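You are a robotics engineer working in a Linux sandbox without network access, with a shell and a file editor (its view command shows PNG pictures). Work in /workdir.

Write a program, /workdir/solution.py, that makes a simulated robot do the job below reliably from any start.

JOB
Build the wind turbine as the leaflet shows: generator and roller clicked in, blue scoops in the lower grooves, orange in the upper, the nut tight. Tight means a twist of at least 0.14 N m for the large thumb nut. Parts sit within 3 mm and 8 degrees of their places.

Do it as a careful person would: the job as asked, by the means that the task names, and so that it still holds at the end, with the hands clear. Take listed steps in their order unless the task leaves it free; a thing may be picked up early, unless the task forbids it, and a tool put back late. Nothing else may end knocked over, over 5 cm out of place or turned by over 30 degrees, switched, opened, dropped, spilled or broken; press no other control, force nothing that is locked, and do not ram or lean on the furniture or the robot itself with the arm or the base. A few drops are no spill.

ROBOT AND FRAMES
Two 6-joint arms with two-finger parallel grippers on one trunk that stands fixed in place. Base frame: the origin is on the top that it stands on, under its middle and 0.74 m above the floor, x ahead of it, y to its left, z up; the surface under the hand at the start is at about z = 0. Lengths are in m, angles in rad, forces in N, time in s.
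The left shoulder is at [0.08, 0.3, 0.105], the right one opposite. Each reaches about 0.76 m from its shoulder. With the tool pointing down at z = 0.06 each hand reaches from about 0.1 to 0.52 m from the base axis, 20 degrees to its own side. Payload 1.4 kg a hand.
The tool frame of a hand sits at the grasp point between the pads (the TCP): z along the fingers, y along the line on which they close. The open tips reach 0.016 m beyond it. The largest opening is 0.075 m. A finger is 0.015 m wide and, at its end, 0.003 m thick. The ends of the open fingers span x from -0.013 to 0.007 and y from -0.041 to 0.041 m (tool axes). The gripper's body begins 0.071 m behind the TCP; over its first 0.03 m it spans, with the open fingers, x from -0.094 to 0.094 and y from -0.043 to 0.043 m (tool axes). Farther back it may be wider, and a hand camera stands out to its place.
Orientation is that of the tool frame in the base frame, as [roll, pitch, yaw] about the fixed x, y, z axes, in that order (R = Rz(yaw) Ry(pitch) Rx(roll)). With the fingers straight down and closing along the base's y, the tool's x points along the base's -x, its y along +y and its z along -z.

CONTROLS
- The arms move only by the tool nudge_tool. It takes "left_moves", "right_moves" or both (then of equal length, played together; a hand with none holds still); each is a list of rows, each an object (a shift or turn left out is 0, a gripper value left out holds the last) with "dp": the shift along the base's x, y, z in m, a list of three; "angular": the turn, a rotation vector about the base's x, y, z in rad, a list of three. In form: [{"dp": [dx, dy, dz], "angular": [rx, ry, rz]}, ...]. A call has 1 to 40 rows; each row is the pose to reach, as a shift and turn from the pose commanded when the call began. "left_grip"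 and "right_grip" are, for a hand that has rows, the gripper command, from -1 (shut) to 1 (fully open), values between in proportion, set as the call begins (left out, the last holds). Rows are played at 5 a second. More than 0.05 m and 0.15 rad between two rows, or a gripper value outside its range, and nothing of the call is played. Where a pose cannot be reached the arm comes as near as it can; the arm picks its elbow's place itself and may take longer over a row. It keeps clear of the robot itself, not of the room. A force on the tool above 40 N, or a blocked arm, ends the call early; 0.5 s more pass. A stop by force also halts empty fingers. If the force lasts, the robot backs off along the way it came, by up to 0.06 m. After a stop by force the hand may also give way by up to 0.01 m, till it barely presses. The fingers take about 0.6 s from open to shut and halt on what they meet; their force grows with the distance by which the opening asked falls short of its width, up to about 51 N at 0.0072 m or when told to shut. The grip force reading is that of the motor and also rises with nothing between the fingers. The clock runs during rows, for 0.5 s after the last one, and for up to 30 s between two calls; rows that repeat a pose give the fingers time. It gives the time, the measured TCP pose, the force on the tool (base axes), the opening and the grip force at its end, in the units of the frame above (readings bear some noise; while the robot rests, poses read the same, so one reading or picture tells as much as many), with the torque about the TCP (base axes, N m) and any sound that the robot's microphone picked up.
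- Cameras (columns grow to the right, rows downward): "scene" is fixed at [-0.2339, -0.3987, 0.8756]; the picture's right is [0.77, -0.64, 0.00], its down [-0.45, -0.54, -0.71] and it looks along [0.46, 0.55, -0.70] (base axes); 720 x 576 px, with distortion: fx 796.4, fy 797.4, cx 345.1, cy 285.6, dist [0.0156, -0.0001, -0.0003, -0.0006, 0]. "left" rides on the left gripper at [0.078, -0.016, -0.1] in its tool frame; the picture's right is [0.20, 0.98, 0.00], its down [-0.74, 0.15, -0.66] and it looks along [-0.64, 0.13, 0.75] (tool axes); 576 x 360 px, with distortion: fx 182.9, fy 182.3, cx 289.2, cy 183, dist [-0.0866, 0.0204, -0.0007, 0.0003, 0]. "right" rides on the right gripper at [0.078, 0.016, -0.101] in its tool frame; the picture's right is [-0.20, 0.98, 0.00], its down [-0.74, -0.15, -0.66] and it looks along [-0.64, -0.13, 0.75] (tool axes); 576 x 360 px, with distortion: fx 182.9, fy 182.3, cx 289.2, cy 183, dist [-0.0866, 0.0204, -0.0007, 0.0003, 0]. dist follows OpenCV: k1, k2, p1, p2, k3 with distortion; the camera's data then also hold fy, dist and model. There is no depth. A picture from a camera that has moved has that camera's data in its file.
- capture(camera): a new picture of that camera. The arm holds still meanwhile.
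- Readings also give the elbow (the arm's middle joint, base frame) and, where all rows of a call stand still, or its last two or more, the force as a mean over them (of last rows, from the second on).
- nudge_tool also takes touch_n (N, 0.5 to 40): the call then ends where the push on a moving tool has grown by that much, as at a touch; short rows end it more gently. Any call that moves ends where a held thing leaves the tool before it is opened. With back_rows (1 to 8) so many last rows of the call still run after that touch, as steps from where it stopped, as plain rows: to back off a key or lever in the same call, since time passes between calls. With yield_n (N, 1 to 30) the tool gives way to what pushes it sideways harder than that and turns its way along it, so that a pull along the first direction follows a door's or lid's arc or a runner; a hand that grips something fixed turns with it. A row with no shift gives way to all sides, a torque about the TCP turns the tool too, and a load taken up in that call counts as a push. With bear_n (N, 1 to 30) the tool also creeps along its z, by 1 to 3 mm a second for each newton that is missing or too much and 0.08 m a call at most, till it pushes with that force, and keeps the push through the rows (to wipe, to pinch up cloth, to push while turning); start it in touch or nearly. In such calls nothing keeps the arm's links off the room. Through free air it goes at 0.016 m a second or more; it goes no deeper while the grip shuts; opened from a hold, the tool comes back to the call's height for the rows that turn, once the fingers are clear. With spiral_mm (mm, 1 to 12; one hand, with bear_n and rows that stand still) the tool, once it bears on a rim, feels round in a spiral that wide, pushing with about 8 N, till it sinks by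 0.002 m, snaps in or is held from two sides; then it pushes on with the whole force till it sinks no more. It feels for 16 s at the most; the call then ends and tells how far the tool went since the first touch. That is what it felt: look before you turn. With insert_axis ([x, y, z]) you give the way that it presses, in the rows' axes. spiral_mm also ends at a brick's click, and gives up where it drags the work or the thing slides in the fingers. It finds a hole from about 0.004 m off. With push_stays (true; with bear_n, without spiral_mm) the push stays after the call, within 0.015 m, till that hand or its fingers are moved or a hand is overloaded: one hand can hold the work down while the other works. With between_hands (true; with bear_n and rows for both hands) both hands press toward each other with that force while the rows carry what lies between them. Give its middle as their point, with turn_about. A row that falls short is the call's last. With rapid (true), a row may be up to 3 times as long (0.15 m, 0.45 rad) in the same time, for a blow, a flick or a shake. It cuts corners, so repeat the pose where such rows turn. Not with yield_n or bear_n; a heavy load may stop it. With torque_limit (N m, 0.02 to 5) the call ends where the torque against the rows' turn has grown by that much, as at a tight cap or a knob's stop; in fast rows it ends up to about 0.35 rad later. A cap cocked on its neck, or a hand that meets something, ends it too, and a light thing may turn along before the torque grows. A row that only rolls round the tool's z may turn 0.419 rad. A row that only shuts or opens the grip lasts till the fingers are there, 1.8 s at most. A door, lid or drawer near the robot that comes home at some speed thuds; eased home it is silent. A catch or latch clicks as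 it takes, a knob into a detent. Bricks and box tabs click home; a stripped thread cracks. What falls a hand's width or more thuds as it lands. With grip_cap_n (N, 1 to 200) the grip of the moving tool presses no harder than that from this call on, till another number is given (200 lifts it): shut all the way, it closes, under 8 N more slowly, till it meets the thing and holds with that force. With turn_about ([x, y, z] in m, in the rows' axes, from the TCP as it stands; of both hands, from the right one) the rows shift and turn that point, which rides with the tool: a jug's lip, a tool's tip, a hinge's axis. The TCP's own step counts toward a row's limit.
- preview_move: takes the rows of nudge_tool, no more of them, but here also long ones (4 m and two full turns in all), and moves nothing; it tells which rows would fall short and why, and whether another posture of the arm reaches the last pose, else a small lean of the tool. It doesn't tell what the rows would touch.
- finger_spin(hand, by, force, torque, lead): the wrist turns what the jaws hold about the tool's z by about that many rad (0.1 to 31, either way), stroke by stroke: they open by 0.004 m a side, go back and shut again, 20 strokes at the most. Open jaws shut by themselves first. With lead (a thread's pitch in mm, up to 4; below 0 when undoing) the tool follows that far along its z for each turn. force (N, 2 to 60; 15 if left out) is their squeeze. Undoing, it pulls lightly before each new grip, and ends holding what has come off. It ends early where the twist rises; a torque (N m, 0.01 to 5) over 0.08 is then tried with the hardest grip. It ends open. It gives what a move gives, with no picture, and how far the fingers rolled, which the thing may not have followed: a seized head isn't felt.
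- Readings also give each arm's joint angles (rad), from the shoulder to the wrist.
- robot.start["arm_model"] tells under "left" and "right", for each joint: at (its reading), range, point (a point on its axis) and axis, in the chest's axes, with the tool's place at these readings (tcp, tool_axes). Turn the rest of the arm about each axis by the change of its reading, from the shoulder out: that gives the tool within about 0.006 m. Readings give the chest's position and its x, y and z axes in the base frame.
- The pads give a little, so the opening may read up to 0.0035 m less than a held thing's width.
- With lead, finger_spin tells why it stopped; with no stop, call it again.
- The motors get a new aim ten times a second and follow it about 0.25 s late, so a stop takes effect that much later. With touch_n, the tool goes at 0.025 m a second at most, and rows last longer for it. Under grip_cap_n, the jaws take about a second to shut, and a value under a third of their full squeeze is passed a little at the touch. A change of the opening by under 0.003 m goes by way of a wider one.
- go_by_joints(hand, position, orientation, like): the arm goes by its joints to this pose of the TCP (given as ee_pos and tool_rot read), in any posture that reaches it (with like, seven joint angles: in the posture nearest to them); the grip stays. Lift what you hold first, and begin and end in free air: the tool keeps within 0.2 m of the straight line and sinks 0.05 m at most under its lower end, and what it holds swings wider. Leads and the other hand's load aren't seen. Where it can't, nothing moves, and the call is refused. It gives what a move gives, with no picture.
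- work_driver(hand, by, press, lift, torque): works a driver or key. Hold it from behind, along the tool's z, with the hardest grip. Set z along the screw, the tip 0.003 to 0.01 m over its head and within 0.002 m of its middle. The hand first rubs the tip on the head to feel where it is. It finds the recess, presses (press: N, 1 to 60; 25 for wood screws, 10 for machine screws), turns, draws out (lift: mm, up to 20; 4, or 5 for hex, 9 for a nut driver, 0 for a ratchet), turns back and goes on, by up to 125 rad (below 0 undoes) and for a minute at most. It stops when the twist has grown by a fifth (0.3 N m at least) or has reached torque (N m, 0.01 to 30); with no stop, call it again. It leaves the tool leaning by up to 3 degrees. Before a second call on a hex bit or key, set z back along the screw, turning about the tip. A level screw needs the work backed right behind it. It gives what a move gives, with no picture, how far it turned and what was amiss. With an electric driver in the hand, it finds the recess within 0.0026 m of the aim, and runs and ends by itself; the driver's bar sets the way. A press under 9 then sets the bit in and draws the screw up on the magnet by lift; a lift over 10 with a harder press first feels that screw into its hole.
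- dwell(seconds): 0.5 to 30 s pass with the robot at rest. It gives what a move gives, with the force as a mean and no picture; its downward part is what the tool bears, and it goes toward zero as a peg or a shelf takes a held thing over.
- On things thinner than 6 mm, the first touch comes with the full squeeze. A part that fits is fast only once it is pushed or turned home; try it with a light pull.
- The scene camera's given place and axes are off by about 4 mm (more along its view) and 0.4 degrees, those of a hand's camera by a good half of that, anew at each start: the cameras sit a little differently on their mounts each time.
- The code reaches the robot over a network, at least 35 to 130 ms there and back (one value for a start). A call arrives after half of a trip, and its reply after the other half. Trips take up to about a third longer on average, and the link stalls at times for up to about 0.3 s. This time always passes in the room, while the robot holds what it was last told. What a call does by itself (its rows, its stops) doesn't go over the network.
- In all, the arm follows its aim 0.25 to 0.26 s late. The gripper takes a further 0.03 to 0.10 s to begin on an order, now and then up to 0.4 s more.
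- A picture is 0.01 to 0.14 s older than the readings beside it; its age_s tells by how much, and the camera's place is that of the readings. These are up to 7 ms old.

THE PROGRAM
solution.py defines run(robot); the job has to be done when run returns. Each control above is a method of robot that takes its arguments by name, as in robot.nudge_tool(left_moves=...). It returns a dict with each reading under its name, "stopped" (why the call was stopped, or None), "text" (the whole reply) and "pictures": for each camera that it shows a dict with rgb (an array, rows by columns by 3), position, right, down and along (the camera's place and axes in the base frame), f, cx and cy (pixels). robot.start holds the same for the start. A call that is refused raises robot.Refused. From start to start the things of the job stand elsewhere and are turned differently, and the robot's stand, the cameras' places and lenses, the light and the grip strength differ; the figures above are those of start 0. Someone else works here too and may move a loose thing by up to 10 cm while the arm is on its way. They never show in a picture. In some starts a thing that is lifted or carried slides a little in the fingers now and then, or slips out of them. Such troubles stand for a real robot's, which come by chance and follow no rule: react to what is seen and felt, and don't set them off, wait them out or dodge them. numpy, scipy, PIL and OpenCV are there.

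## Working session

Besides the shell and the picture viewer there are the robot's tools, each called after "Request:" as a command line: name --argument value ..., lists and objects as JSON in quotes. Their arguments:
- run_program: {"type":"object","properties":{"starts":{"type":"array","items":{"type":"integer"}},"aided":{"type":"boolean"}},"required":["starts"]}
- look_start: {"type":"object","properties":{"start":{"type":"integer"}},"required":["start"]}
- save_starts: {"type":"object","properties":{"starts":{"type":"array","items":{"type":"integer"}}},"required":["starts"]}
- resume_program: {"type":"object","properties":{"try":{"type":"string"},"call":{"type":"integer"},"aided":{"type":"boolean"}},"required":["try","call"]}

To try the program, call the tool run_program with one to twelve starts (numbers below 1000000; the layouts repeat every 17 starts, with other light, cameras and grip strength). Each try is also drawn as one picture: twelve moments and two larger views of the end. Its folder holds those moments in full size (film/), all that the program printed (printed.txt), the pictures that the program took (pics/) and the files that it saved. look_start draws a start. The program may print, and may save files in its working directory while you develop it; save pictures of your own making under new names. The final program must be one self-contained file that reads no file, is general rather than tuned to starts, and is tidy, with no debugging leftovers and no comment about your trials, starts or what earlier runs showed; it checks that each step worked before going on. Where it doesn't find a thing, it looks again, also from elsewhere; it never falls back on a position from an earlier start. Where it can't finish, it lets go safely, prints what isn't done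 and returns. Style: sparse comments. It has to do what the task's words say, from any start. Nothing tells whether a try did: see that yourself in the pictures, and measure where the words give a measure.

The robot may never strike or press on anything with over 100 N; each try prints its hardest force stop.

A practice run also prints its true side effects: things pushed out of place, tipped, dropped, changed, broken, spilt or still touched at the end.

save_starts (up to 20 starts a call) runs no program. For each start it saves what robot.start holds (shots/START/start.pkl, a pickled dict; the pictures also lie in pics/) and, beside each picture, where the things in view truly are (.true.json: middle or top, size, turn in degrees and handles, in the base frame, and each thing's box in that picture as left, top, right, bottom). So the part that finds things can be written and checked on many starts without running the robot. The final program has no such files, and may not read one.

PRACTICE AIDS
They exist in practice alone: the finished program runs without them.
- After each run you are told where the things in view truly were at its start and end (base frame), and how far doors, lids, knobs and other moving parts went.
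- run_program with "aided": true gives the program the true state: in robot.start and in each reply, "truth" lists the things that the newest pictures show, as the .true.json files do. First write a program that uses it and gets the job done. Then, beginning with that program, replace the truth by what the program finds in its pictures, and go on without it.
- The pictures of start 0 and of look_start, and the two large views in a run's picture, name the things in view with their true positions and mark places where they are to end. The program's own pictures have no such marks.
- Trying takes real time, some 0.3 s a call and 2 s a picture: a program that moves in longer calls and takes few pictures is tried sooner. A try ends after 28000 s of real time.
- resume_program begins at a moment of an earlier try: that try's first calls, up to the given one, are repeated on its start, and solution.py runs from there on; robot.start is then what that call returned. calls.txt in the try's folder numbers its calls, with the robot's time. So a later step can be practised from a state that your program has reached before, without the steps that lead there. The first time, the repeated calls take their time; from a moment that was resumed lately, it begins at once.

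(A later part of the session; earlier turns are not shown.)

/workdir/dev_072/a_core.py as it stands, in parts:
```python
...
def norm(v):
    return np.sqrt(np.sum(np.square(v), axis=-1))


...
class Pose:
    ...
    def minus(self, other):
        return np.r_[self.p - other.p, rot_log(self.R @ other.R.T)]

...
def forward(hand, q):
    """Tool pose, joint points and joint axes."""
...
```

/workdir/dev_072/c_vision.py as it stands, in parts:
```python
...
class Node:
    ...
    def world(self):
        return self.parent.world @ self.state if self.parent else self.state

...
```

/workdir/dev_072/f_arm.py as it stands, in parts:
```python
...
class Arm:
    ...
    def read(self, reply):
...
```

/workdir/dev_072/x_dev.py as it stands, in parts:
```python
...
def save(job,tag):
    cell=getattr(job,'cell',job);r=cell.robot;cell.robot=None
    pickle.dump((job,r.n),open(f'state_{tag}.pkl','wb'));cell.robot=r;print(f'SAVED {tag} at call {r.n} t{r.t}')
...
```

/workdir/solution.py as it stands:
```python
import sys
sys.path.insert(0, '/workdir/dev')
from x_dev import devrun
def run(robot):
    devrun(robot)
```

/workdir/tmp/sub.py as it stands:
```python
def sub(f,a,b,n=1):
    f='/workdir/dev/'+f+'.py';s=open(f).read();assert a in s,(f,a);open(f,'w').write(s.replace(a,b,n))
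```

View /workdir/tmp/a.png

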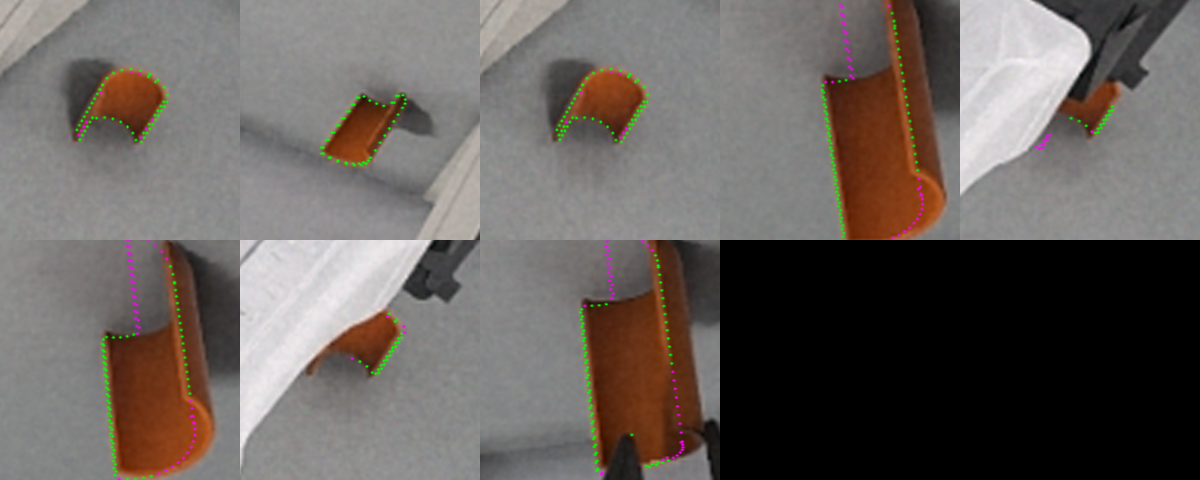

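```bash
cd /workdir && PYTHONPATH=tmp python3 - <<'E'
from sub import sub
sub('e_find','norm(other.world.minus(part.world)[3:]) > 25 * DEG','norm(other.world.minus(part.world)[3:]) > 10 * DEG')
E
python3 tmp/t93.py 072_start225 11 orange 757 2>&1 | tail -8; python3 tmp/t93.py 072_start224 -1 generator 30 2>&1 | grep -v found
```

```text
misread orange
  [748] found orange [ 557. -212.    0.] (6.9 -1.5 0 -0.1)
Trying again: the orange is not where it was.
plan orange 10.9 right [ 557. -212.] tilt 60 arc 32 spot [166.  73.   0.]
752 [(89, 92), (27, 27)] (5.3 -3.4 0 0.1) gauge 7 0.1 0  | own 0.94 best 0.94 (5.3 -3.4 -0 0.1) | own 0.00 best 0.52 (8.1 -10.5 -0 -73.9) 
  [753 t829.1] every row is in reach
756 [(82, 89)] (5.5 -3.1 0 -0) gauge 7 0.1 0  | own 0.89 best 0.89 (5.5 -3 -0 -0.1) 
replay ends at 759 go_by_joints
8 [(0, 0)] (2.3 -2.4 -0.5) gauge 2.3 -1.5 0 odd | own 0.00 best 0.00 (6.8 30.3 -0.5) 
25 [(0, 0)] (1.4 -5.3 -0.5) gauge 1.3 -1.3 -0 odd | own 0.00 best 0.00 (5.9 27.4 -0.5) 
```

View /workdir/tmp/a.png

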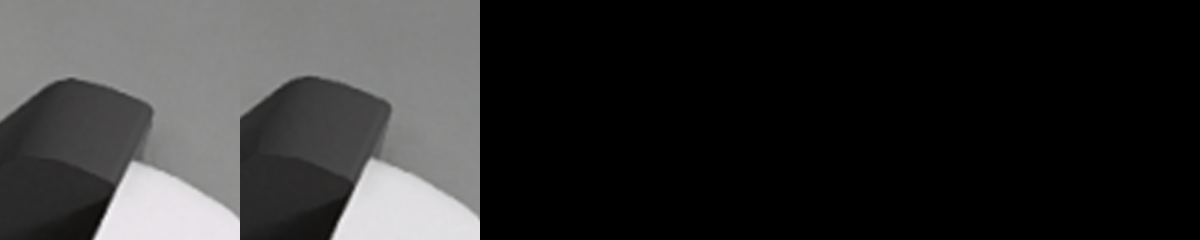

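```bash
cd /workdir && cat build.py && python3 build.py && wc -l solution.py && awk 'length>120{print FILENAME": "FNR}' solution.py; grep -n "debug\|note(\|pickle\|open(\|truth" solution.py; python3 -m pyflakes solution.py 2>&1 | head; python3 - <<'E'
import ast,re,collections
s=open('/workdir/solution.py').read();t=ast.parse(s)
words=collections.Counter(re.findall(r'\w+',s))
for n in ast.walk(t):
    if isinstance(n,(ast.FunctionDef,ast.ClassDef)) and words[n.name]<2 and not n.name.startswith('__'): print('unused def',n.name)
    if isinstance(n,ast.FunctionDef):
        st={x.id for x in ast.walk(n) if isinstance(x,ast.Name) and isinstance(x.ctx,ast.Store)}|{a.arg for a in n.args.args}
        ld={x.id for x in ast.walk(n) if isinstance(x,ast.Name) and isinstance(x.ctx,ast.Load)}
        if st-ld-{'_','self'}: print('unused var',n.name,st-ld-{'_','self'})
for n in t.body:
    if isinstance(n,ast.Assign):
        for x in ast.walk(n):
            if isinstance(x,ast.Name) and isinstance(x.ctx,ast.Store) and words[x.id]<2: print('unused const',x.id)
E
sed -n 1,60p solution.py; grep -n "#" solution.py | cut -c1-150
```

```text
"""Joins the layers into one file without the debugging lines."""
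import re,sys,ast,glob
src=''
for f in sorted(glob.glob('/workdir/dev/[a-i]_*.py')):
    src+=re.sub(r'^from [a-i]_\w+ import \*\n','',open(f).read())
L=[l for l in src.split('\n') if not re.match(r'\s*(debug|note)\(',l) and not l.startswith('debug = note')]
out=[]
ind=lambda l:len(l)-len(l.lstrip())
for i,l in enumerate(L):
    if l.rstrip().endswith(':') and l.strip().startswith('if ') and (not L[i+1].strip() or ind(L[i+1])<=ind(l)): sys.exit('empty if: '+l)
    out.append(l)
src='\n'.join(out);ast.parse(src)
assert 'debug' not in src and 'note(' not in src
open(sys.argv[1] if len(sys.argv)>1 else '/workdir/solution.py','w').write(src);print(len(out),'lines; longest',max(map(len,out)))
2188 lines; longest 120
2187 solution.py
python3.13: No module named pyflakes
unused def jacobian
unused var fetch {'builder'}
unused var curves {'eye'}
"""Builds the wind turbine kit in the order of its leaflet."""
import collections
import contextlib
import functools
import itertools

import cv2
import numpy as np
from scipy.sparse.csgraph import dijkstra
from scipy.spatial import ConvexHull
from scipy.spatial.distance import cdist
from scipy.spatial.transform import Rotation

MM = 0.001
DEG = np.pi / 180
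UP = np.array([0.0, 0.0, 1.0])


# ---------------------------------------------------------------- geometry

def rot_x(a):
    c, s = np.cos(a), np.sin(a)
    return np.array([[1, 0, 0], [0, c, -s], [0, s, c]])


def rot_y(a):
    c, s = np.cos(a), np.sin(a)
    return np.array([[c, 0, s], [0, 1, 0], [-s, 0, c]])


def rot_z(a):
    c, s = np.cos(a), np.sin(a)
    return np.array([[c, -s, 0], [s, c, 0], [0, 0, 1]])


def rot_exp(v):
    return cv2.Rodrigues(np.array(v, float))[0]


def rot_log(R):
    return Rotation.from_matrix(R).as_rotvec()


def wrap(a, period=2 * np.pi):
    return (a + period / 2) % period - period / 2


def norm(v):
    return np.sqrt(np.sum(np.square(v), axis=-1))


def unit(v):
    return v / np.maximum(norm(v), 1e-12)[..., None]


def heading(v):
    return np.arctan2(v[1], v[0])


def polar(a, r=1.0, z=0.0):
19:# ---------------------------------------------------------------- geometry
111:# -------------------------------------------------------------- kinematics
172:# ------------------------------------------------------------------ shapes
360:    # The surroundings, in the frame of the turbine's base.
364:    # The robot.
398:# ------------------------------------------------------------------ vision
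532:        # Coloured things are told by their hue, as their own shadows would pass for steps in brightness.
544:        # Hues beyond the expected two are cut off: from grey to orange is the same step as from blue to grey.
577:        # A whole outline may lie a little off or look a little too wide; that is eliminated here.
676:# ---------------------------------------------------------- the arm's body
771:# ----------------------------------------------------------- finding parts
775:# Per kind: the paint that gives it away, that patch's height, a radius within it and radii beyond it (mm).
780:# Leans at which a part may come to rest after a fall (degrees).
967:# ------------------------------------------------------------- moving arms
1229:# Tries at a route: its margin, how fast that grows from a cramped end, and how many postures are scattered.
1234:# ------------------------------------------------------------ the workplace
1237:# How far edges are sought from where they are expected, round by round (pixels).
1340:                    # Among the other kit's parts, a fallen one can't be told apart.
1462:# --------------------------------------------------------- choosing grasps
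1464:# Width between the pads and height of the finger tips on the part (mm); squeeze (N); leans of the hand (degrees),
1465:# the best first; and leans that are good enough to move the part on the table.
1672:# ---------------------------------------------------------- handling parts
1753:    # From this low, the bearing's seal is seen too flatly to tell whether it is still there.
1820:# ---------------------------------------------------------------- building
1824:# The leaflet's steps: kind, and height of the part's foot (mm).
1827:# Where a part is tried next if it comes down on the rim: along the pads and across them (mm).
1983:            # A part that slips out right over its seat mostly drops into it; the next look tells.
```

```bash
cd /workdir && PYTHONPATH=tmp python3 - <<'E'
from sub import sub
sub('a_core','''

def jacobian(hand, q, point=None):
    pose, points, axes = forward(hand, q)
    return np.vstack([np.cross(axes, (pose.p if point is None else point) - points).T, axes.T])
''','')
sub('i_job','''    builder, helper = cell.arms
    for _ in range(4):''','''    helper = cell.arms[1]
    for _ in range(4):''')
E
python3 build.py; sed -n 158,172p solution.py; cat runs/069_*/v.txt runs/072_*/v.txt | grep -o "heard.*" | sort | uniq -c; grep -h "lowered" runs/069_*/v.txt | awk '{print $2,$7}' | sort | awk '{a[$1]=a[$1]" "$2}END{for(k in a)print k,a[k]}'
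```

```text
2183 lines; longest 120


def joint_room(q):
    """Least distance to a joint's end or to the outstretched elbow."""
    if q is None:
        return -1.0
    return min(np.min(q - JOINT_LOW), np.min(JOINT_HIGH - q), q[2] + 1.05)


# ------------------------------------------------------------------ shapes

COLOURS = {
    'table': (140, 140, 140), 'pine': (52, 92, 70), 'green': (45, 120, 50), 'blue': (40, 70, 145),
    'orange': (180, 92, 35), 'yellow': (210, 172, 42), 'red': (150, 35, 30), 'black': (38, 38, 38),
    'white': (190, 190, 190), 'groove': (135, 135, 135), 'slate': (105, 122, 145), 'steel': (130, 130, 130),
     40 heard: snap
wheel  48.6 50 50.8 50.9 51.1 51.3 52.4 53 53.2 53.8 54.1 54.9
plate  -0.1 -0.1 -0.2 -0.3 -0.3 -0.4 -0.4 -0.4 -0.4 -0.5 -0.7 -0.8 0.1 0.1 0.1 0.2 0.2 0.2 0.3 0.3 0.4 0.4 0.4 0.5
bearing  57.2 58.9 59.9 60.5 60.9 61.1 61.5 62 62.7 63 63.5 66.4
disc  -0 -0.1 -0.1 -0.2 -0.2 -0.3 -0.5 -0.5 0 0.3 0.3 0.3
```

```bash
cd /workdir && cp solution.py tmp/built_073.py && rm -rf dev_073 && cp -r dev dev_073
```

```text
(no output)
```

Request:
run_program --starts '[232,233,234,235,236,237,238,239,240,241,242,243]'

```text
start 232: the program ran to its end; ended at 1183 s after 854 calls; force stops 0; side effects: none; picture: runs/073_start232/film.png
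truly, at the start (base frame, m): ball bearing middle [0.168, -0.128, 0.004], turned -171.0 degrees; drive wheel middle [0.468, 0.233, 0.007], turned -30.0 degrees; rotor plate middle [0.292, 0.331, 0.028], turned -81.0 degrees; blue scoop middle [0.433, -0.004, 0.026], turned 94.0 degrees; blue scoop middle [0.274, 0.179, 0.026], turned 147.0 degrees; blue scoop middle [0.22, -0.049, 0.026], turned -76.0 degrees; rotor plate middle [0.449, 0.122, 0.028], turned 4.0 degrees; orange scoop middle [0.299, -0.016, 0.026], turned 34.0 degrees; orange scoop middle [0.391, 0.237, 0.026], turned -16.0 degrees; orange scoop middle [0.37, -0.146, 0.026], turned 36.0 degrees; rotor disc middle [0.388, 0.508, 0.007], turned -139.0 degrees; generator middle [0.322, 0.043, 0.018], turned 35.0 degrees; drive roller middle [0.246, 0.063, 0.006], turned 169.0 degrees; large thumb nut middle [0.21, 0.234, 0.008], turned 124.0 degrees; axle keeper middle [0.395, -0.32, 0.005], turned -90.0 degrees; axle keeper middle [0.395, -0.26, 0.005], turned -90.0 degrees
truly, at the end (base frame, m): rotor plate middle [0.345, 0.175, 0.142], turned -149.0 degrees; blue scoop middle [0.315, 0.181, 0.087], turned 151.0 degrees; blue scoop middle [0.355, 0.144, 0.087], turned -91.0 degrees; rotor plate middle [0.345, 0.175, 0.086], turned 31.0 degrees; orange scoop middle [0.376, 0.168, 0.143], turned -29.0 degrees; orange scoop middle [0.324, 0.151, 0.143], turned -151.0 degrees; orange scoop middle [0.335, 0.204, 0.143], turned 91.0 degrees; rotor disc middle [0.345, 0.175, 0.177], turned 169.0 degrees; generator middle [0.345, 0.14, 0.034], turned 96.0 degrees; large thumb nut middle [0.345, 0.175, 0.192], turned -146.0 degrees; roof panel middle [0.485, -0.688, 0.014], turned -90.0 degrees;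 buggy chassis middle [0.455, -0.51, 0.028], turned -90.0 degrees; wheel axle middle [0.285, -0.23, 0.022], turned -90.0 degrees

start 233: the program ran to its end; ended at 1197 s after 812 calls; force stops 0; side effects: none; picture: runs/073_start233/film.png
truly, at the start (base frame, m): ball bearing middle [0.157, 0.087, 0.004], turned -126.0 degrees; drive wheel middle [0.193, 0.208, 0.007], turned -169.0 degrees; rotor plate middle [0.437, 0.386, 0.028], turned -51.0 degrees; blue scoop middle [0.209, 0.053, 0.026], turned -97.0 degrees; blue scoop middle [0.394, -0.016, 0.026], turned 95.0 degrees; blue scoop middle [0.409, -0.094, 0.026], turned 96.0 degrees; rotor plate middle [0.476, 0.19, 0.028], turned -89.0 degrees; orange scoop middle [0.347, 0.047, 0.026], turned -40.0 degrees; orange scoop middle [0.499, 0.032, 0.026], turned 163.0 degrees; orange scoop middle [0.201, -0.099, 0.026], turned 34.0 degrees; rotor disc middle [0.277, 0.539, 0.007], turned -2.0 degrees; generator middle [0.332, -0.014, 0.018], turned -165.0 degrees; drive roller middle [0.08, 0.034, 0.006], turned -80.0 degrees; large thumb nut middle [0.313, -0.107, 0.008], turned -164.0 degrees; axle keeper middle [0.395, -0.32, 0.005], turned -90.0 degrees; axle keeper middle [0.395, -0.26, 0.005], turned -90.0 degrees
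truly, at the end (base frame, m): rotor plate middle [0.345, 0.175, 0.142], turned -34.0 degrees; blue scoop middle [0.353, 0.145, 0.087], turned -92.0 degrees; blue scoop middle [0.315, 0.184, 0.087], turned 149.0 degrees; rotor plate middle [0.345, 0.175, 0.086], turned -91.0 degrees; orange scoop middle [0.376, 0.165, 0.143], turned -34.0 degrees; orange scoop middle [0.323, 0.153, 0.143], turned -154.0 degrees; orange scoop middle [0.338, 0.205, 0.143], turned 88.0 degrees; rotor disc middle [0.345, 0.175, 0.177], turned -71.0 degrees; generator middle [0.345, 0.14, 0.034], turned -173.0 degrees; large thumb nut middle [0.345, 0.175, 0.192], turned -99.0 degrees; roof panel middle [0.485, -0.688, 0.014], turned -90.0 degrees; buggy chassis middle [0.455, -0.51, 0.028], turned -90.0 degrees; wheel axle middle [0.285, -0.31, 0.022], turned -90.0 degrees; axle keeper middle [0.395, -0.32, 0.005], turned -90.0 degrees
Trying again: the generator slipped out of the fingers.

start 234: the program ran to its end; ended at 1190 s after 832 calls; force stops 0; side effects: none; picture: runs/073_start234/film.png
truly, at the start (base frame, m): ball bearing middle [0.393, 0.048, 0.004], turned -120.0 degrees; drive wheel middle [0.162, 0.321, 0.007], turned 36.0 degrees; rotor plate middle [0.416, 0.316, 0.028], turned -100.0 degrees; blue scoop middle [0.12, -0.093, 0.026], turned -34.0 degrees; blue scoop middle [0.315, 0.289, 0.026], turned 88.0 degrees; blue scoop middle [0.397, -0.071, 0.026], turned 16.0 degrees; rotor plate middle [0.463, 0.159, 0.028], turned 149.0 degrees; orange scoop middle [0.493, -0.142, 0.026], turned 133.0 degrees; orange scoop middle [0.249, -0.022, 0.026], turned 80.0 degrees; orange scoop middle [0.311, 0.003, 0.026], turned -64.0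 degrees; rotor disc middle [0.45, 0.509, 0.007], turned -24.0 degrees; generator middle [0.221, 0.129, 0.018], turned 176.0 degrees; drive roller middle [0.338, -0.074, 0.006], turned -144.0 degrees; large thumb nut middle [0.241, 0.251, 0.008], turned -105.0 degrees; axle keeper middle [0.395, -0.32, 0.005], turned -90.0 degrees; axle keeper middle [0.395, -0.26, 0.005], turned -90.0 degrees
truly, at the end (base frame, m): rotor plate middle [0.345, 0.175, 0.086], turned -91.0 degrees; blue scoop middle [0.354, 0.144, 0.087], turned -91.0 degrees; blue scoop middle [0.315, 0.182, 0.087], turned 149.0 degrees; rotor plate middle [0.345, 0.175, 0.142], turned 89.0 degrees; orange scoop middle [0.337, 0.205, 0.143], turned 89.0 degrees; orange scoop middle [0.324, 0.153, 0.143], turned -151.0 degrees; orange scoop middle [0.376, 0.167, 0.143], turned -32.0 degrees; rotor disc middle [0.345, 0.175, 0.177], turned -80.0 degrees; generator middle [0.345, 0.14, 0.034], turned 176.0 degrees; large thumb nut middle [0.345, 0.175, 0.192], turned -37.0 degrees; roof panel middle [0.485, -0.688, 0.014], turned -90.0 degrees; buggy chassis middle [0.455, -0.51, 0.028], turned -90.0 degrees

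start 235: the program ran to its end; ended at 1138 s after 824 calls; force stops 0; side effects: none; picture: runs/073_start235/film.png
truly, at the start (base frame, m): ball bearing middle [0.418, -0.199, 0.004], turned -91.0 degrees; drive wheel middle [0.239, 0.244, 0.007], turned 17.0 degrees; rotor plate middle [0.413, 0.257, 0.028], turned -92.0 degrees; blue scoop middle [0.076, -0.03, 0.026], turned -94.0 degrees; blue scoop middle [0.131, -0.001, 0.026], turned -60.0 degrees; blue scoop middle [0.232, -0.066, 0.026], turned -56.0 degrees; rotor plate middle [0.421, 0.119, 0.028], turned -90.0 degrees; orange scoop middle [0.336, -0.106, 0.026], turned -120.0 degrees; orange scoop middle [0.222, 0.05, 0.026], turned -149.0 degrees; orange scoop middle [0.204, 0.128, 0.026], turned 99.0 degrees; rotor disc middle [0.222, 0.364, 0.007], turned 26.0 degrees; generator middle [0.07, 0.077, 0.018], turned -138.0 degrees; drive roller middle [0.155, 0.212, 0.006], turned 68.0 degrees; large thumb nut middle [0.434, -0.077, 0.008], turned 84.0 degrees; solar battery middle [0.421, -0.268, 0.011], turned 90.0 degrees; axle keeper middle [0.345, -0.31, 0.005], turned -90.0 degrees
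truly, at the end (base frame, m): rotor plate middle [0.295, 0.125, 0.142], turned -152.0 degrees; blue scoop middle [0.265, 0.131, 0.087], turned 151.0 degrees; blue scoop middle [0.305, 0.094, 0.087], turned -89.0 degrees; rotor plate middle [0.295, 0.125, 0.086], turned -89.0 degrees; orange scoop middle [0.326, 0.116, 0.143], turned -34.0 degrees; orange scoop middle [0.273, 0.103, 0.143], turned -153.0 degrees; orange scoop middle [0.287, 0.155, 0.143], turned 87.0 degrees; rotor disc middle [0.295, 0.125, 0.177], turned -55.0 degrees; generator middle [0.295, 0.09, 0.034], turned -174.0 degrees; large thumb nut middle [0.295, 0.125, 0.192], turned 125.0 degrees; buggy chassis middle [0.405, -0.56, 0.028], turned -90.0 degrees; roof panel middle [0.435, -0.738, 0.014], turned -90.0 degrees; axle keeper middle [0.345, -0.37, 0.005], turned -90.0 degrees; wheel axle middle [0.235, -0.28, 0.022], turned -90.0 degrees; buggy leaflet middle [0.594, -0.56, 0.133], turned -90.0 degrees; axle keeper middle [0.345, -0.31, 0.005], turned -90.0 degrees

start 236: the program ran to its end; ended at 1210 s after 866 calls; force stops 0; side effects: none; picture: runs/073_start236/film.png
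truly, at the start (base frame, m): ball bearing middle [0.3, 0.137, 0.004], turned 80.0 degrees; drive wheel middle [0.231, 0.145, 0.007], turned -42.0 degrees; rotor plate middle [0.397, 0.545, 0.028], turned 98.0 degrees; blue scoop middle [0.621, 0.004, 0.026], turned 168.0 degrees; blue scoop middle [0.407, 0.054, 0.026], turned 68.0 degrees; blue scoop middle [0.248, 0.248, 0.026], turned 162.0 degrees; rotor plate middle [0.468, 0.295, 0.028], turned -66.0 degrees; orange scoop middle [0.162, 0.28, 0.026], turned -37.0 degrees; orange scoop middle [0.259, 0.346, 0.026], turned 114.0 degrees; orange scoop middle [0.513, 0.086, 0.026], turned -106.0 degrees; rotor disc middle [0.177, 0.465, 0.007], turned 164.0 degrees; generator middle [0.161, 0.334, 0.018], turned -68.0 degrees; drive roller middle [0.371, -0.011, 0.006], turned -159.0 degrees; large thumb nut middle [0.346, 0.076, 0.008], turned 60.0 degrees; axle keeper middle [0.395, -0.22, 0.005], turned -90.0 degrees; buggy chassis middle [0.455, -0.41, 0.028], turned -90.0 degrees
truly, at the end (base frame, m): rotor plate middle [0.345, 0.275, 0.086], turned 31.0 degrees; blue scoop middle [0.314, 0.281, 0.087], turned 151.0 degrees; blue scoop middle [0.354, 0.245, 0.087], turned -89.0 degrees; rotor plate middle [0.345, 0.275, 0.142], turned -31.0 degrees; orange scoop middle [0.376, 0.267, 0.143], turned -31.0 degrees; orange scoop middle [0.337, 0.304, 0.143], turned 90.0 degrees; orange scoop middle [0.324, 0.252, 0.143], turned -151.0 degrees; rotor disc middle [0.345, 0.275, 0.177], turned 86.0 degrees; generator middle [0.345, 0.24, 0.034], turned -164.0 degrees; drive roller middle [0.345, 0.24, 0.048], turned 140.0 degrees; large thumb nut middle [0.345, 0.275, 0.192], turned 139.0 degrees; roof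 panel middle [0.485, -0.588, 0.014], turned -90.0 degrees; panel rest middle [0.485, -0.588, 0.006], turned -90.0 degrees; buggy chassis middle [0.455, -0.41, 0.028], turned -90.0 degrees

start 237: the program ran to its end; ended at 1207 s after 821 calls; force stops 0; side effects: none; picture: runs/073_start237/film.png
truly, at the start (base frame, m): ball bearing middle [0.208, 0.478, 0.004], turned -49.0 degrees; drive wheel middle [0.44, 0.743, 0.007], turned -159.0 degrees; rotor plate middle [0.438, 0.615, 0.028], turned -87.0 degrees; blue scoop middle [0.366, 0.33, 0.026], turned -96.0 degrees; blue scoop middle [0.292, 0.329, 0.026], turned -30.0 degrees; blue scoop middle [0.444, 0.318, 0.026], turned -82.0 degrees; rotor plate middle [0.48, 0.49, 0.028], turned -87.0 degrees; orange scoop middle [0.307, 0.378, 0.026], turned 29.0 degrees; orange scoop middle [0.269, 0.217, 0.026], turned 30.0 degrees; orange scoop middle [0.431, 0.166, 0.026], turned -49.0 degrees; rotor disc middle [0.168, 0.655, 0.007], turned -27.0 degrees; generator middle [0.161, 0.381, 0.018], turned -114.0 degrees; drive roller middle [0.133, 0.165, 0.006], turned 36.0 degrees; large thumb nut middle [0.331, 0.227, 0.008], turned 137.0 degrees; buggy chassis middle [0.455, -0.21, 0.028], turned -90.0 degrees; roof panel middle [0.485, -0.388, 0.014], turned -90.0 degrees
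truly, at the end (base frame, m): rotor plate middle [0.345, 0.475, 0.142], turned -149.0 degrees; blue scoop middle [0.354, 0.446, 0.087], turned -90.0 degrees; blue scoop middle [0.315, 0.482, 0.087], turned 150.0 degrees; rotor plate middle [0.345, 0.475, 0.086], turned -90.0 degrees; orange scoop middle [0.324, 0.452, 0.143], turned -150.0 degrees; orange scoop middle [0.376, 0.469, 0.143], turned -30.0 degrees; rotor disc middle [0.345, 0.475, 0.177], turned -69.0 degrees; generator middle [0.345, 0.44, 0.034], turned 127.0 degrees; large thumb nut middle [0.345, 0.475, 0.192], turned -132.0 degrees
Trying again: the fingers missed the bearing.

start 238: the program ran to its end; ended at 1111 s after 794 calls; force stops 0; side effects: none; picture: runs/073_start238/film.png
truly, at the start (base frame, m): ball bearing middle [0.45, -0.047, 0.004], turned 93.0 degrees; drive wheel middle [0.209, 0.466, 0.007], turned 172.0 degrees; rotor plate middle [0.353, 0.29, 0.028], turned -89.0 degrees; blue scoop middle [0.123, 0.179, 0.026], turned 180.0 degrees; blue scoop middle [0.508, -0.01, 0.026], turned -128.0 degrees; blue scoop middle [0.228, 0.006, 0.026], turned -135.0 degrees; rotor plate middle [0.48, 0.13, 0.028], turned -90.0 degrees; orange scoop middle [0.305, -0.071, 0.026], turned -134.0 degrees; orange scoop middle [0.196, 0.068, 0.026], turned 14.0 degrees; orange scoop middle [0.222, 0.123, 0.026], turned -55.0 degrees; rotor disc middle [0.428, 0.466, 0.007], turned -172.0 degrees; generator middle [0.313, -0.178, 0.018], turned -62.0 degrees; drive roller middle [0.16, -0.009, 0.006], turned -71.0 degrees; large thumb nut middle [0.438, 0.007, 0.008], turned -77.0 degrees; axle keeper middle [0.395, -0.31, 0.005], turned -90.0 degrees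; bumper middle [0.395, -0.255, 0.007], turned -90.0 degrees
truly, at the end (base frame, m): rotor plate middle [0.345, 0.125, 0.142], turned -150.0 degrees; blue scoop middle [0.354, 0.094, 0.087], turned -92.0 degrees; blue scoop middle [0.314, 0.132, 0.087], turned 151.0 degrees; rotor plate middle [0.345, 0.125, 0.086], turned -90.0 degrees; orange scoop middle [0.324, 0.102, 0.143], turned -150.0 degrees; orange scoop middle [0.376, 0.117, 0.143], turned -29.0 degrees; rotor disc middle [0.345, 0.125, 0.177], turned 134.0 degrees; generator middle [0.345, 0.09, 0.034], turned -27.0 degrees; large thumb nut middle [0.345, 0.125, 0.192], turned -58.0 degrees; buggy chassis middle [0.455, -0.56, 0.028], turned -90.0 degrees; roof panel middle [0.485, -0.738, 0.014], turned -90.0 degrees; wheel axle middle [0.285, -0.28, 0.022], turned -90.0 degrees

start 239: the program ran to its end; ended at 1315 s after 942 calls; force stops 0; side effects: none; picture: runs/073_start239/film.png
truly, at the start (base frame, m): ball bearing middle [0.272, 0.067, 0.004], turned -53.0 degrees; drive wheel middle [0.157, 0.029, 0.007], turned -38.0 degrees; rotor plate middle [0.414, 0.321, 0.028], turned -73.0 degrees; blue scoop middle [0.185, -0.063, 0.026], turned 15.0 degrees; blue scoop middle [0.37, -0.075, 0.026], turned 123.0 degrees; blue scoop middle [0.264, 0.256, 0.026], turned -3.0 degrees; rotor plate middle [0.457, 0.149, 0.028], turned -160.0 degrees; orange scoop middle [0.273, 0.338, 0.026], turned -44.0 degrees; orange scoop middle [0.212, -0.116, 0.026], turned 49.0 degrees; orange scoop middle [0.442, -0.079, 0.026], turned 136.0 degrees; rotor disc middle [0.208, 0.442, 0.007], turned 156.0 degrees; generator middle [0.132, -0.116, 0.018], turned -60.0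 degrees; drive roller middle [0.391, 0.009, 0.006], turned -84.0 degrees; large thumb nut middle [0.453, -0.003, 0.008], turned -56.0 degrees; axle keeper middle [0.395, -0.32, 0.005], turned -90.0 degrees; axle keeper middle [0.395, -0.26, 0.005], turned -90.0 degrees
truly, at the end (base frame, m): rotor plate middle [0.345, 0.175, 0.086], turned -88.0 degrees; blue scoop middle [0.314, 0.181, 0.087], turned 152.0 degrees; blue scoop middle [0.355, 0.145, 0.087], turned -90.0 degrees; rotor plate middle [0.345, 0.175, 0.142], turned -152.0 degrees; orange scoop middle [0.376, 0.167, 0.143], turned 149.0 degrees; orange scoop middle [0.324, 0.153, 0.143], turned -152.0 degrees; rotor disc middle [0.345, 0.175, 0.177], turned 65.0 degrees; generator middle [0.345, 0.14, 0.034], turned 24.0 degrees; large thumb nut middle [0.345, 0.175, 0.192], turned 9.0 degrees; roof panel middle [0.485, -0.688, 0.014], turned -90.0 degrees; buggy chassis middle [0.455, -0.51, 0.028], turned -90.0 degrees; wheel axle middle [0.285, -0.31, 0.022], turned -90.0 degrees; wheel axle middle [0.285, -0.23, 0.022], turned -90.0 degrees
Trying again: the plate is not where it was.
Trying again: the orange slipped out of the fingers.
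Trying again: there is no room to put down the orange.
Trying again: the orange is not where it was.

start 240: the program ran to its end; ended at 1147 s after 793 calls; force stops 0; side effects: none; picture: runs/073_start240/film.png
truly, at the start (base frame, m): ball bearing middle [0.453, 0.048, 0.004], turned -138.0 degrees; drive wheel middle [0.301, 0.447, 0.007], turned 47.0 degrees; rotor plate middle [0.43, 0.562, 0.028], turned 43.0 degrees; blue scoop middle [0.215, 0.33, 0.026], turned -89.0 degrees; blue scoop middle [0.299, 0.136, 0.026], turned -77.0 degrees; blue scoop middle [0.243, 0.107, 0.026], turned 19.0 degrees; rotor plate middle [0.447, 0.313, 0.028], turned 71.0 degrees; orange scoop middle [0.186, 0.186, 0.026], turned -130.0 degrees; orange scoop middle [0.356, 0.008, 0.026], turned 7.0 degrees; orange scoop middle [0.225, -0.073, 0.026], turned -73.0 degrees; rotor disc middle [0.148, 0.512, 0.007], turned -154.0 degrees; generator middle [0.386, 0.423, 0.018], turned 70.0 degrees; drive roller middle [0.235, 0.19, 0.006], turned -129.0 degrees; large thumb nut middle [0.392, 0.088, 0.008], turned -149.0 degrees; axle keeper middle [0.395, -0.22, 0.005], turned -90.0 degrees; buggy chassis middle [0.455, -0.41, 0.028], turned -90.0 degrees
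truly, at the end (base frame, m): rotor plate middle [0.345, 0.275, 0.086], turned 31.0 degrees; blue scoop middle [0.315, 0.282, 0.087], turned 151.0 degrees; blue scoop middle [0.355, 0.246, 0.087], turned -89.0 degrees; rotor plate middle [0.345, 0.275, 0.142], turned 89.0 degrees; orange scoop middle [0.324, 0.253, 0.143], turned -150.0 degrees; orange scoop middle [0.376, 0.268, 0.143], turned -30.0 degrees; rotor disc middle [0.345, 0.275, 0.177], turned 116.0 degrees; generator middle [0.345, 0.24, 0.034], turned 10.0 degrees; large thumb nut middle [0.345, 0.275, 0.192], turned -83.0 degrees; roof panel middle [0.485, -0.588, 0.014], turned -90.0 degrees; buggy chassis middle [0.455, -0.41, 0.028], turned -90.0 degrees
Trying again: the blue did not go in.

start 241: the program ran to its end; ended at 1351 s after 945 calls; force stops 0; side effects: none; picture: runs/073_start241/film.png
truly, at the start (base frame, m): ball bearing middle [0.404, -0.166, 0.004], turned -41.0 degrees; drive wheel middle [0.229, 0.172, 0.007], turned 137.0 degrees; rotor plate middle [0.365, 0.173, 0.028], turned 131.0 degrees; blue scoop middle [0.087, 0.132, 0.026], turned 87.0 degrees; blue scoop middle [0.163, -0.138, 0.026], turned 25.0 degrees; blue scoop middle [0.256, -0.133, 0.026], turned -145.0 degrees; rotor plate middle [0.429, 0.001, 0.028], turned 94.0 degrees; orange scoop middle [0.375, -0.102, 0.026], turned -122.0 degrees; orange scoop middle [0.094, -0.032, 0.026], turned -33.0 degrees; orange scoop middle [0.38, -0.264, 0.026], turned -168.0 degrees; rotor disc middle [0.247, 0.341, 0.007], turned 22.0 degrees; generator middle [0.484, -0.263, 0.018], turned 86.0 degrees; drive roller middle [0.155, -0.065, 0.006], turned 120.0 degrees; large thumb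 nut middle [0.32, -0.121, 0.008], turned 35.0 degrees; solar battery middle [0.421, -0.368, 0.011], turned 90.0 degrees; bumper middle [0.345, -0.355, 0.007], turned -90.0 degrees
truly, at the end (base frame, m): rotor plate middle [0.295, 0.025, 0.086], turned 149.0 degrees; blue scoop middle [0.265, 0.033, 0.087], turned 149.0 degrees; rotor plate middle [0.295, 0.025, 0.142], turned 90.0 degrees; orange scoop middle [0.274, 0.001, 0.143], turned -152.0 degrees; orange scoop middle [0.286, 0.054, 0.143], turned -89.0 degrees; rotor disc middle [0.295, 0.025, 0.177], turned -70.0 degrees; large thumb nut middle [0.295, 0.025, 0.192], turned 65.0 degrees; wheel axle middle [0.235, -0.46, 0.022], turned -90.0 degrees; buggy chassis middle [0.405, -0.66, 0.028], turned -90.0 degrees; axle keeper middle [0.345, -0.47, 0.005], turned -90.0 degrees; wheel axle middle [0.235, -0.38, 0.022], turned -90.0 degrees; axle keeper middle [0.345, -0.41, 0.005], turned -90.0 degrees; roof panel middle [0.435, -0.838, 0.014], turned -90.0 degrees; twin cell holder middle [0.44, -0.46, 0.009], turned -90.0 degrees; bumper middle [0.345, -0.355, 0.007], turned -90.0 degrees; solar battery middle [0.421, -0.368, 0.011], turned 90.0 degrees
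Trying again: the orange slipped out of the fingers.
Trying again: the orange is not where it was.

start 242: the program ran to its end; ended at 1288 s after 884 calls; force stops 0; side effects: none; picture: runs/073_start242/film.png
truly, at the start (base frame, m): ball bearing middle [0.192, -0.059, 0.004], turned 53.0 degrees; drive wheel middle [0.185, 0.156, 0.007], turned 130.0 degrees; rotor plate middle [0.409, 0.326, 0.028], turned -81.0 degrees; blue scoop middle [0.337, -0.17, 0.026], turned -66.0 degrees; blue scoop middle [0.412, -0.088, 0.026], turned -44.0 degrees; blue scoop middle [0.252, -0.058, 0.026], turned -81.0 degrees; rotor plate middle [0.412, 0.022, 0.028], turned 92.0 degrees; orange scoop middle [0.162, 0.019, 0.026], turned -74.0 degrees; rotor disc middle [0.249, 0.373, 0.007], turned -26.0 degrees; generator middle [0.274, 0.251, 0.018], turned 140.0 degrees; drive roller middle [0.05, -0.064, 0.006], turned 10.0 degrees; large thumb nut middle [0.368, 0.153, 0.008], turned -60.0 degrees; solar battery middle [0.421, -0.318, 0.011], turned 90.0 degrees; bumper middle [0.345, -0.305, 0.007], turned -90.0 degrees; cell rest middle [0.445, -0.318, 0.003], turned -90.0 degrees; solar battery middle [0.469, -0.318, 0.011], turned -90.0 degrees
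truly, at the end (base frame, m): rotor plate middle [0.295, 0.075, 0.086], turned -92.0 degrees; blue scoop middle [0.265, 0.083, 0.087], turned 149.0 degrees; blue scoop middle [0.303, 0.045, 0.087], turned -92.0 degrees; rotor plate middle [0.295, 0.075, 0.142], turned 88.0 degrees; orange scoop middle [0.274, 0.053, 0.143], turned -152.0 degrees; orange scoop middle [0.287, 0.105, 0.143], turned 88.0 degrees; rotor disc middle [0.295, 0.075, 0.177], turned -117.0 degrees; generator middle [0.295, 0.04, 0.034], turned 79.0 degrees; large thumb nut middle [0.295, 0.075, 0.192], turned 54.0 degrees; buggy chassis middle [0.405, -0.61, 0.028], turned -90.0 degrees; wheel axle middle [0.235, -0.41, 0.022], turned -90.0 degrees; axle keeper middle [0.345, -0.42, 0.005], turned -90.0 degrees; roof panel middle [0.435, -0.788, 0.014], turned -90.0 degrees; wheel axle middle [0.235, -0.33, 0.022], turned -90.0 degrees; axle keeper middle [0.345, -0.36, 0.005], turned -90.0 degrees; twin cell holder middle [0.44, -0.41, 0.009], turned -90.0 degrees

start 243: the program ran to its end; ended at 1157 s after 839 calls; force stops 0; side effects: none; picture: runs/073_start243/film.png
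truly, at the start (base frame, m): ball bearing middle [0.409, -0.06, 0.004], turned 112.0 degrees; drive wheel middle [0.34, 0.242, 0.007], turned 34.0 degrees; rotor plate middle [0.475, 0.213, 0.028], turned -90.0 degrees; blue scoop middle [0.191, 0.121, 0.026], turned -56.0 degrees; blue scoop middle [0.285, -0.135, 0.026], turned 180.0 degrees; blue scoop middle [0.293, -0.08, 0.026], turned 140.0 degrees; rotor plate middle [0.46, 0.074, 0.028], turned 36.0 degrees; orange scoop middle [0.265, -0.198, 0.026], turned 124.0 degrees; orange scoop middle [0.143, -0.109, 0.026], turned 52.0 degrees; orange scoop middle [0.236, -0.024, 0.026], turned -28.0 degrees; rotor disc middle [0.383, 0.388, 0.007], turned -58.0 degrees; generator middle [0.257, 0.035, 0.018], turned 121.0 degrees; drive roller middle [0.499, -0.077, 0.006], turned -137.0 degrees; large thumb nut middle [0.368, -0.214, 0.008], turned -47.0 degrees; bumper middle [0.395, -0.305, 0.007], turned -90.0 degrees; axle keeper middle [0.395, -0.36, 0.005], turned -90.0 degrees
truly, at the end (base frame, m): rotor plate middle [0.345, 0.075, 0.142], turned -151.0 degrees; blue scoop middle [0.354, 0.045, 0.087], turned -93.0 degrees; blue scoop middle [0.315, 0.083, 0.087], turned 150.0 degrees; rotor plate middle [0.345, 0.075, 0.086], turned 29.0 degrees; orange scoop middle [0.323, 0.053, 0.143], turned -152.0 degrees; orange scoop middle [0.337, 0.105, 0.143], turned 90.0 degrees; rotor disc middle [0.345, 0.075, 0.177], turned -112.0 degrees; generator middle [0.345, 0.04, 0.034], turned 61.0 degrees; large thumb nut middle [0.345, 0.075, 0.192], turned 18.0 degrees; wheel axle middle [0.285, -0.41, 0.022], turned -90.0 degrees; buggy chassis middle [0.455, -0.61, 0.028], turned -90.0 degrees; axle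 keeper middle [0.395, -0.42, 0.005], turned -90.0 degrees; roof panel middle [0.485, -0.788, 0.014], turned -90.0 degrees; wheel axle middle [0.285, -0.33, 0.022], turned -90.0 degrees; axle keeper middle [0.395, -0.36, 0.005], turned -90.0 degrees; twin cell holder middle [0.49, -0.41, 0.009], turned -90.0 degrees
```

View /workdir/runs/073_start239/film.png

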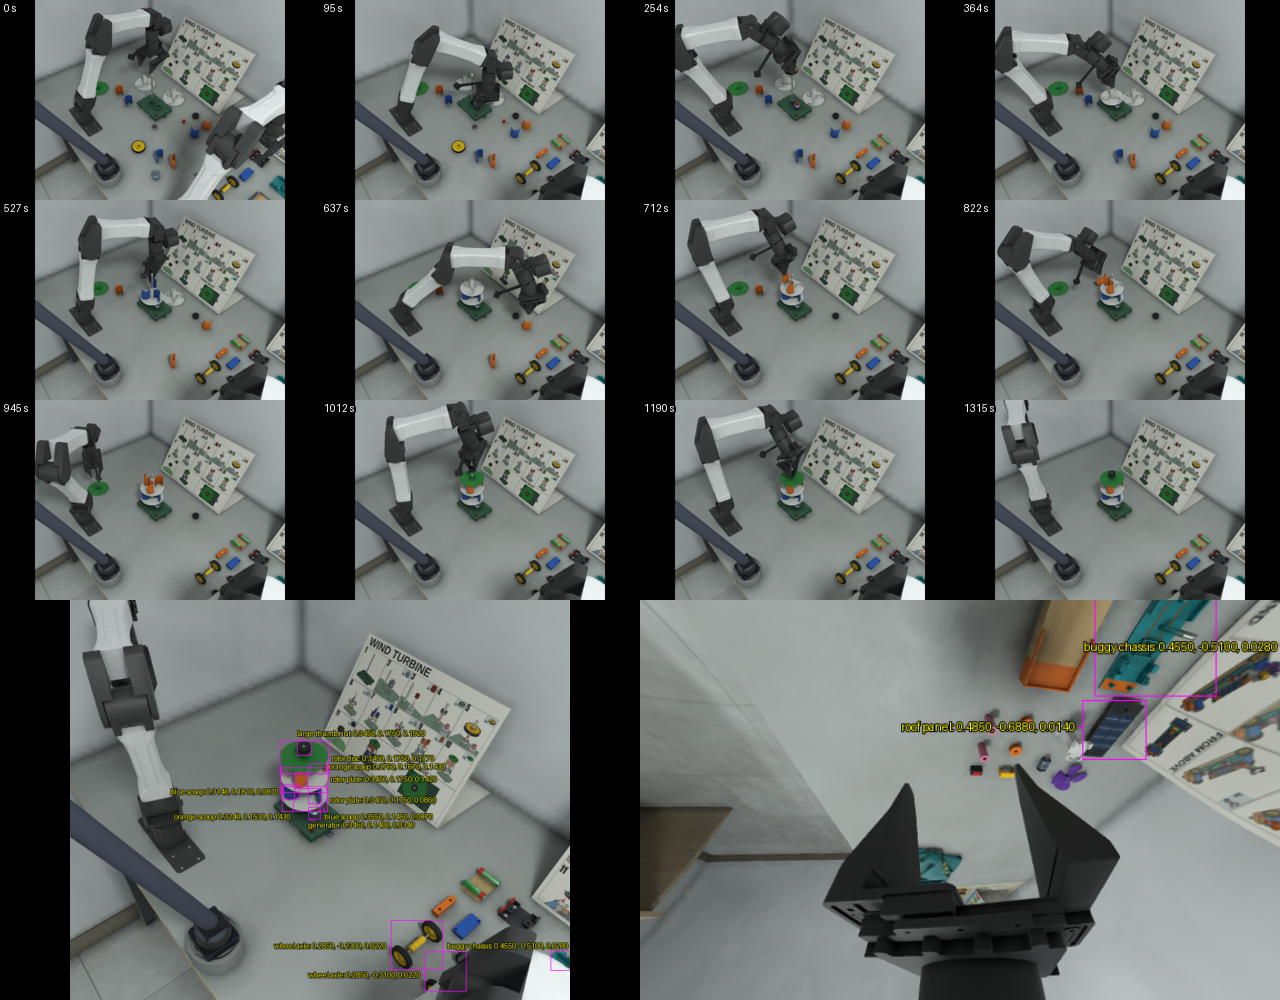

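```bash
cd /workdir && ls runs/073_start239 runs/073_start239/film; ls runs/073_start239/pics | wc -l; sed -n 1,5p runs/073_start239/calls.txt; cat dev/x_util.py | head -30
```

```text
runs/073_start239:
calls.txt
film
film.png
pics
printed.txt
solution.py

runs/073_start239/film:
00_0s.png
01_95s.png
02_254s.png
03_364s.png
04_527s.png
05_637s.png
06_712s.png
07_822s.png
08_945s.png
09_1012s.png
10_1190s.png
11_1315s.png
416
1 0.1 s capture
2 0.8 s capture
3 9.8 s nudge_tool
4 10.6 s go_by_joints
5 12.6 s nudge_tool
import sys,pickle,time
sys.path.insert(0,'/workdir/dev')
from c_vision import *
from x_sheet import sheet
np.set_printoptions(precision=2,suppress=True,linewidth=200)
KIND={'ball bearing':'bearing','drive wheel':'wheel','rotor plate':'plate','blue scoop':'blue','orange scoop':'orange','rotor disc':'disc','generator':'generator','drive roller':'roller','large thumb nut':'nut'}
def true_pose(t):
    k=KIND[t['name']];yaw=t['yaw']*DEG;p=np.array([*t['centre'][:2],t['foot_top_z'][0]])
    if k in('blue','orange'):
        yaw+=np.pi/2;p=p-polar(yaw,.009)
    return upright(p,yaw)
def true_nodes(truth):
    out=[]
    for t in truth:
        if t['name'] in KIND:
            k=KIND[t['name']];out.append(Node(true_pose(t),None,k))
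    return out
def read_pose(r,h): return Pose(r[h+'_ee_pos'],Rotation.from_euler('xyz',r[h+'_tool_rot']).as_matrix())
def rgb_of(view): return np.clip(cv2.transform(view.image,np.linalg.inv(OPPONENT)),0,255).astype(np.uint8)
def overlay(view,outlines,z=2,crop=None):
    im=rgb_of(view);x0=y0=0
    if crop is not None:
        x0,y0,x1,y1=[int(v) for v in crop];x0=max(x0,0);y0=max(y0,0);im=im[y0:y1,x0:x1]
    im=cv2.resize(im,None,fx=z,fy=z,interpolation=cv2.INTER_CUBIC)
    for o in outlines:
        if o.view is not view or not o.count: continue
        miss,w,_=o.misfit(1);pts=o.thing.world(o.points)
        for p,m,ww in zip((view.project(pts)-(x0,y0)+.5)*z-.5,miss,w):
            if abs(p).max()<1e4: cv2.circle(im,(int(p[0]*16),int(p[1]*16)),12,(0,255,0) if abs(m)<1 and ww>0 else (255,0,255),-1,cv2.LINE_AA,4)
    return im
```

```bash
cd /workdir && cat > tmp/sheet2.py <<'E'
"""sheet2.py RUN T0 T1 [cam] [step]: raw pictures between two robot times"""
import sys,glob,os
from PIL import Image,ImageDraw
run='/workdir/runs/'+sys.argv[1];t0,t1=map(float,sys.argv[2:4]);cam=sys.argv[4] if len(sys.argv)>4 else 'left'
calls=[l.split() for l in open(run+'/calls.txt')];caps=[c for c in calls if c[3]=='capture']
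pics=sorted((p for p in glob.glob(run+'/pics/*.png') if '/000_' not in p),key=lambda p:int(p.split('/')[-1].split('_')[0]))
L=[(c,p) for c,p in zip(caps[::-1],pics[::-1]) if t0<=float(c[1])<=t1 and cam in p][::-1][::int(sys.argv[5]) if len(sys.argv)>5 else 1]
W,H=(320,256);C=4;o=Image.new('RGB',(W*C,H*((len(L)+C-1)//C)))
for k,(c,p) in enumerate(L):
    a=Image.open(p);a=a.crop(eval(os.environ.get('BOX','(138,100,438,340)'))) if cam=='scene' else a.rotate(180).crop(eval(os.environ.get('BOX','(138,120,438,360)')))
    o.paste(a.resize((W,H),Image.LANCZOS),(k%C*W,k//C*H));ImageDraw.Draw(o).text((k%C*W+4,k//C*H+4),f'{c[0]} t{c[1]} {p.split("/")[-1]}',fill='yellow')
o.save('/workdir/tmp/a.png');print(len(L),len(caps),len(pics))
E
python3 tmp/sheet2.py 073_start239 690 945
```

```text
32 205 205
```

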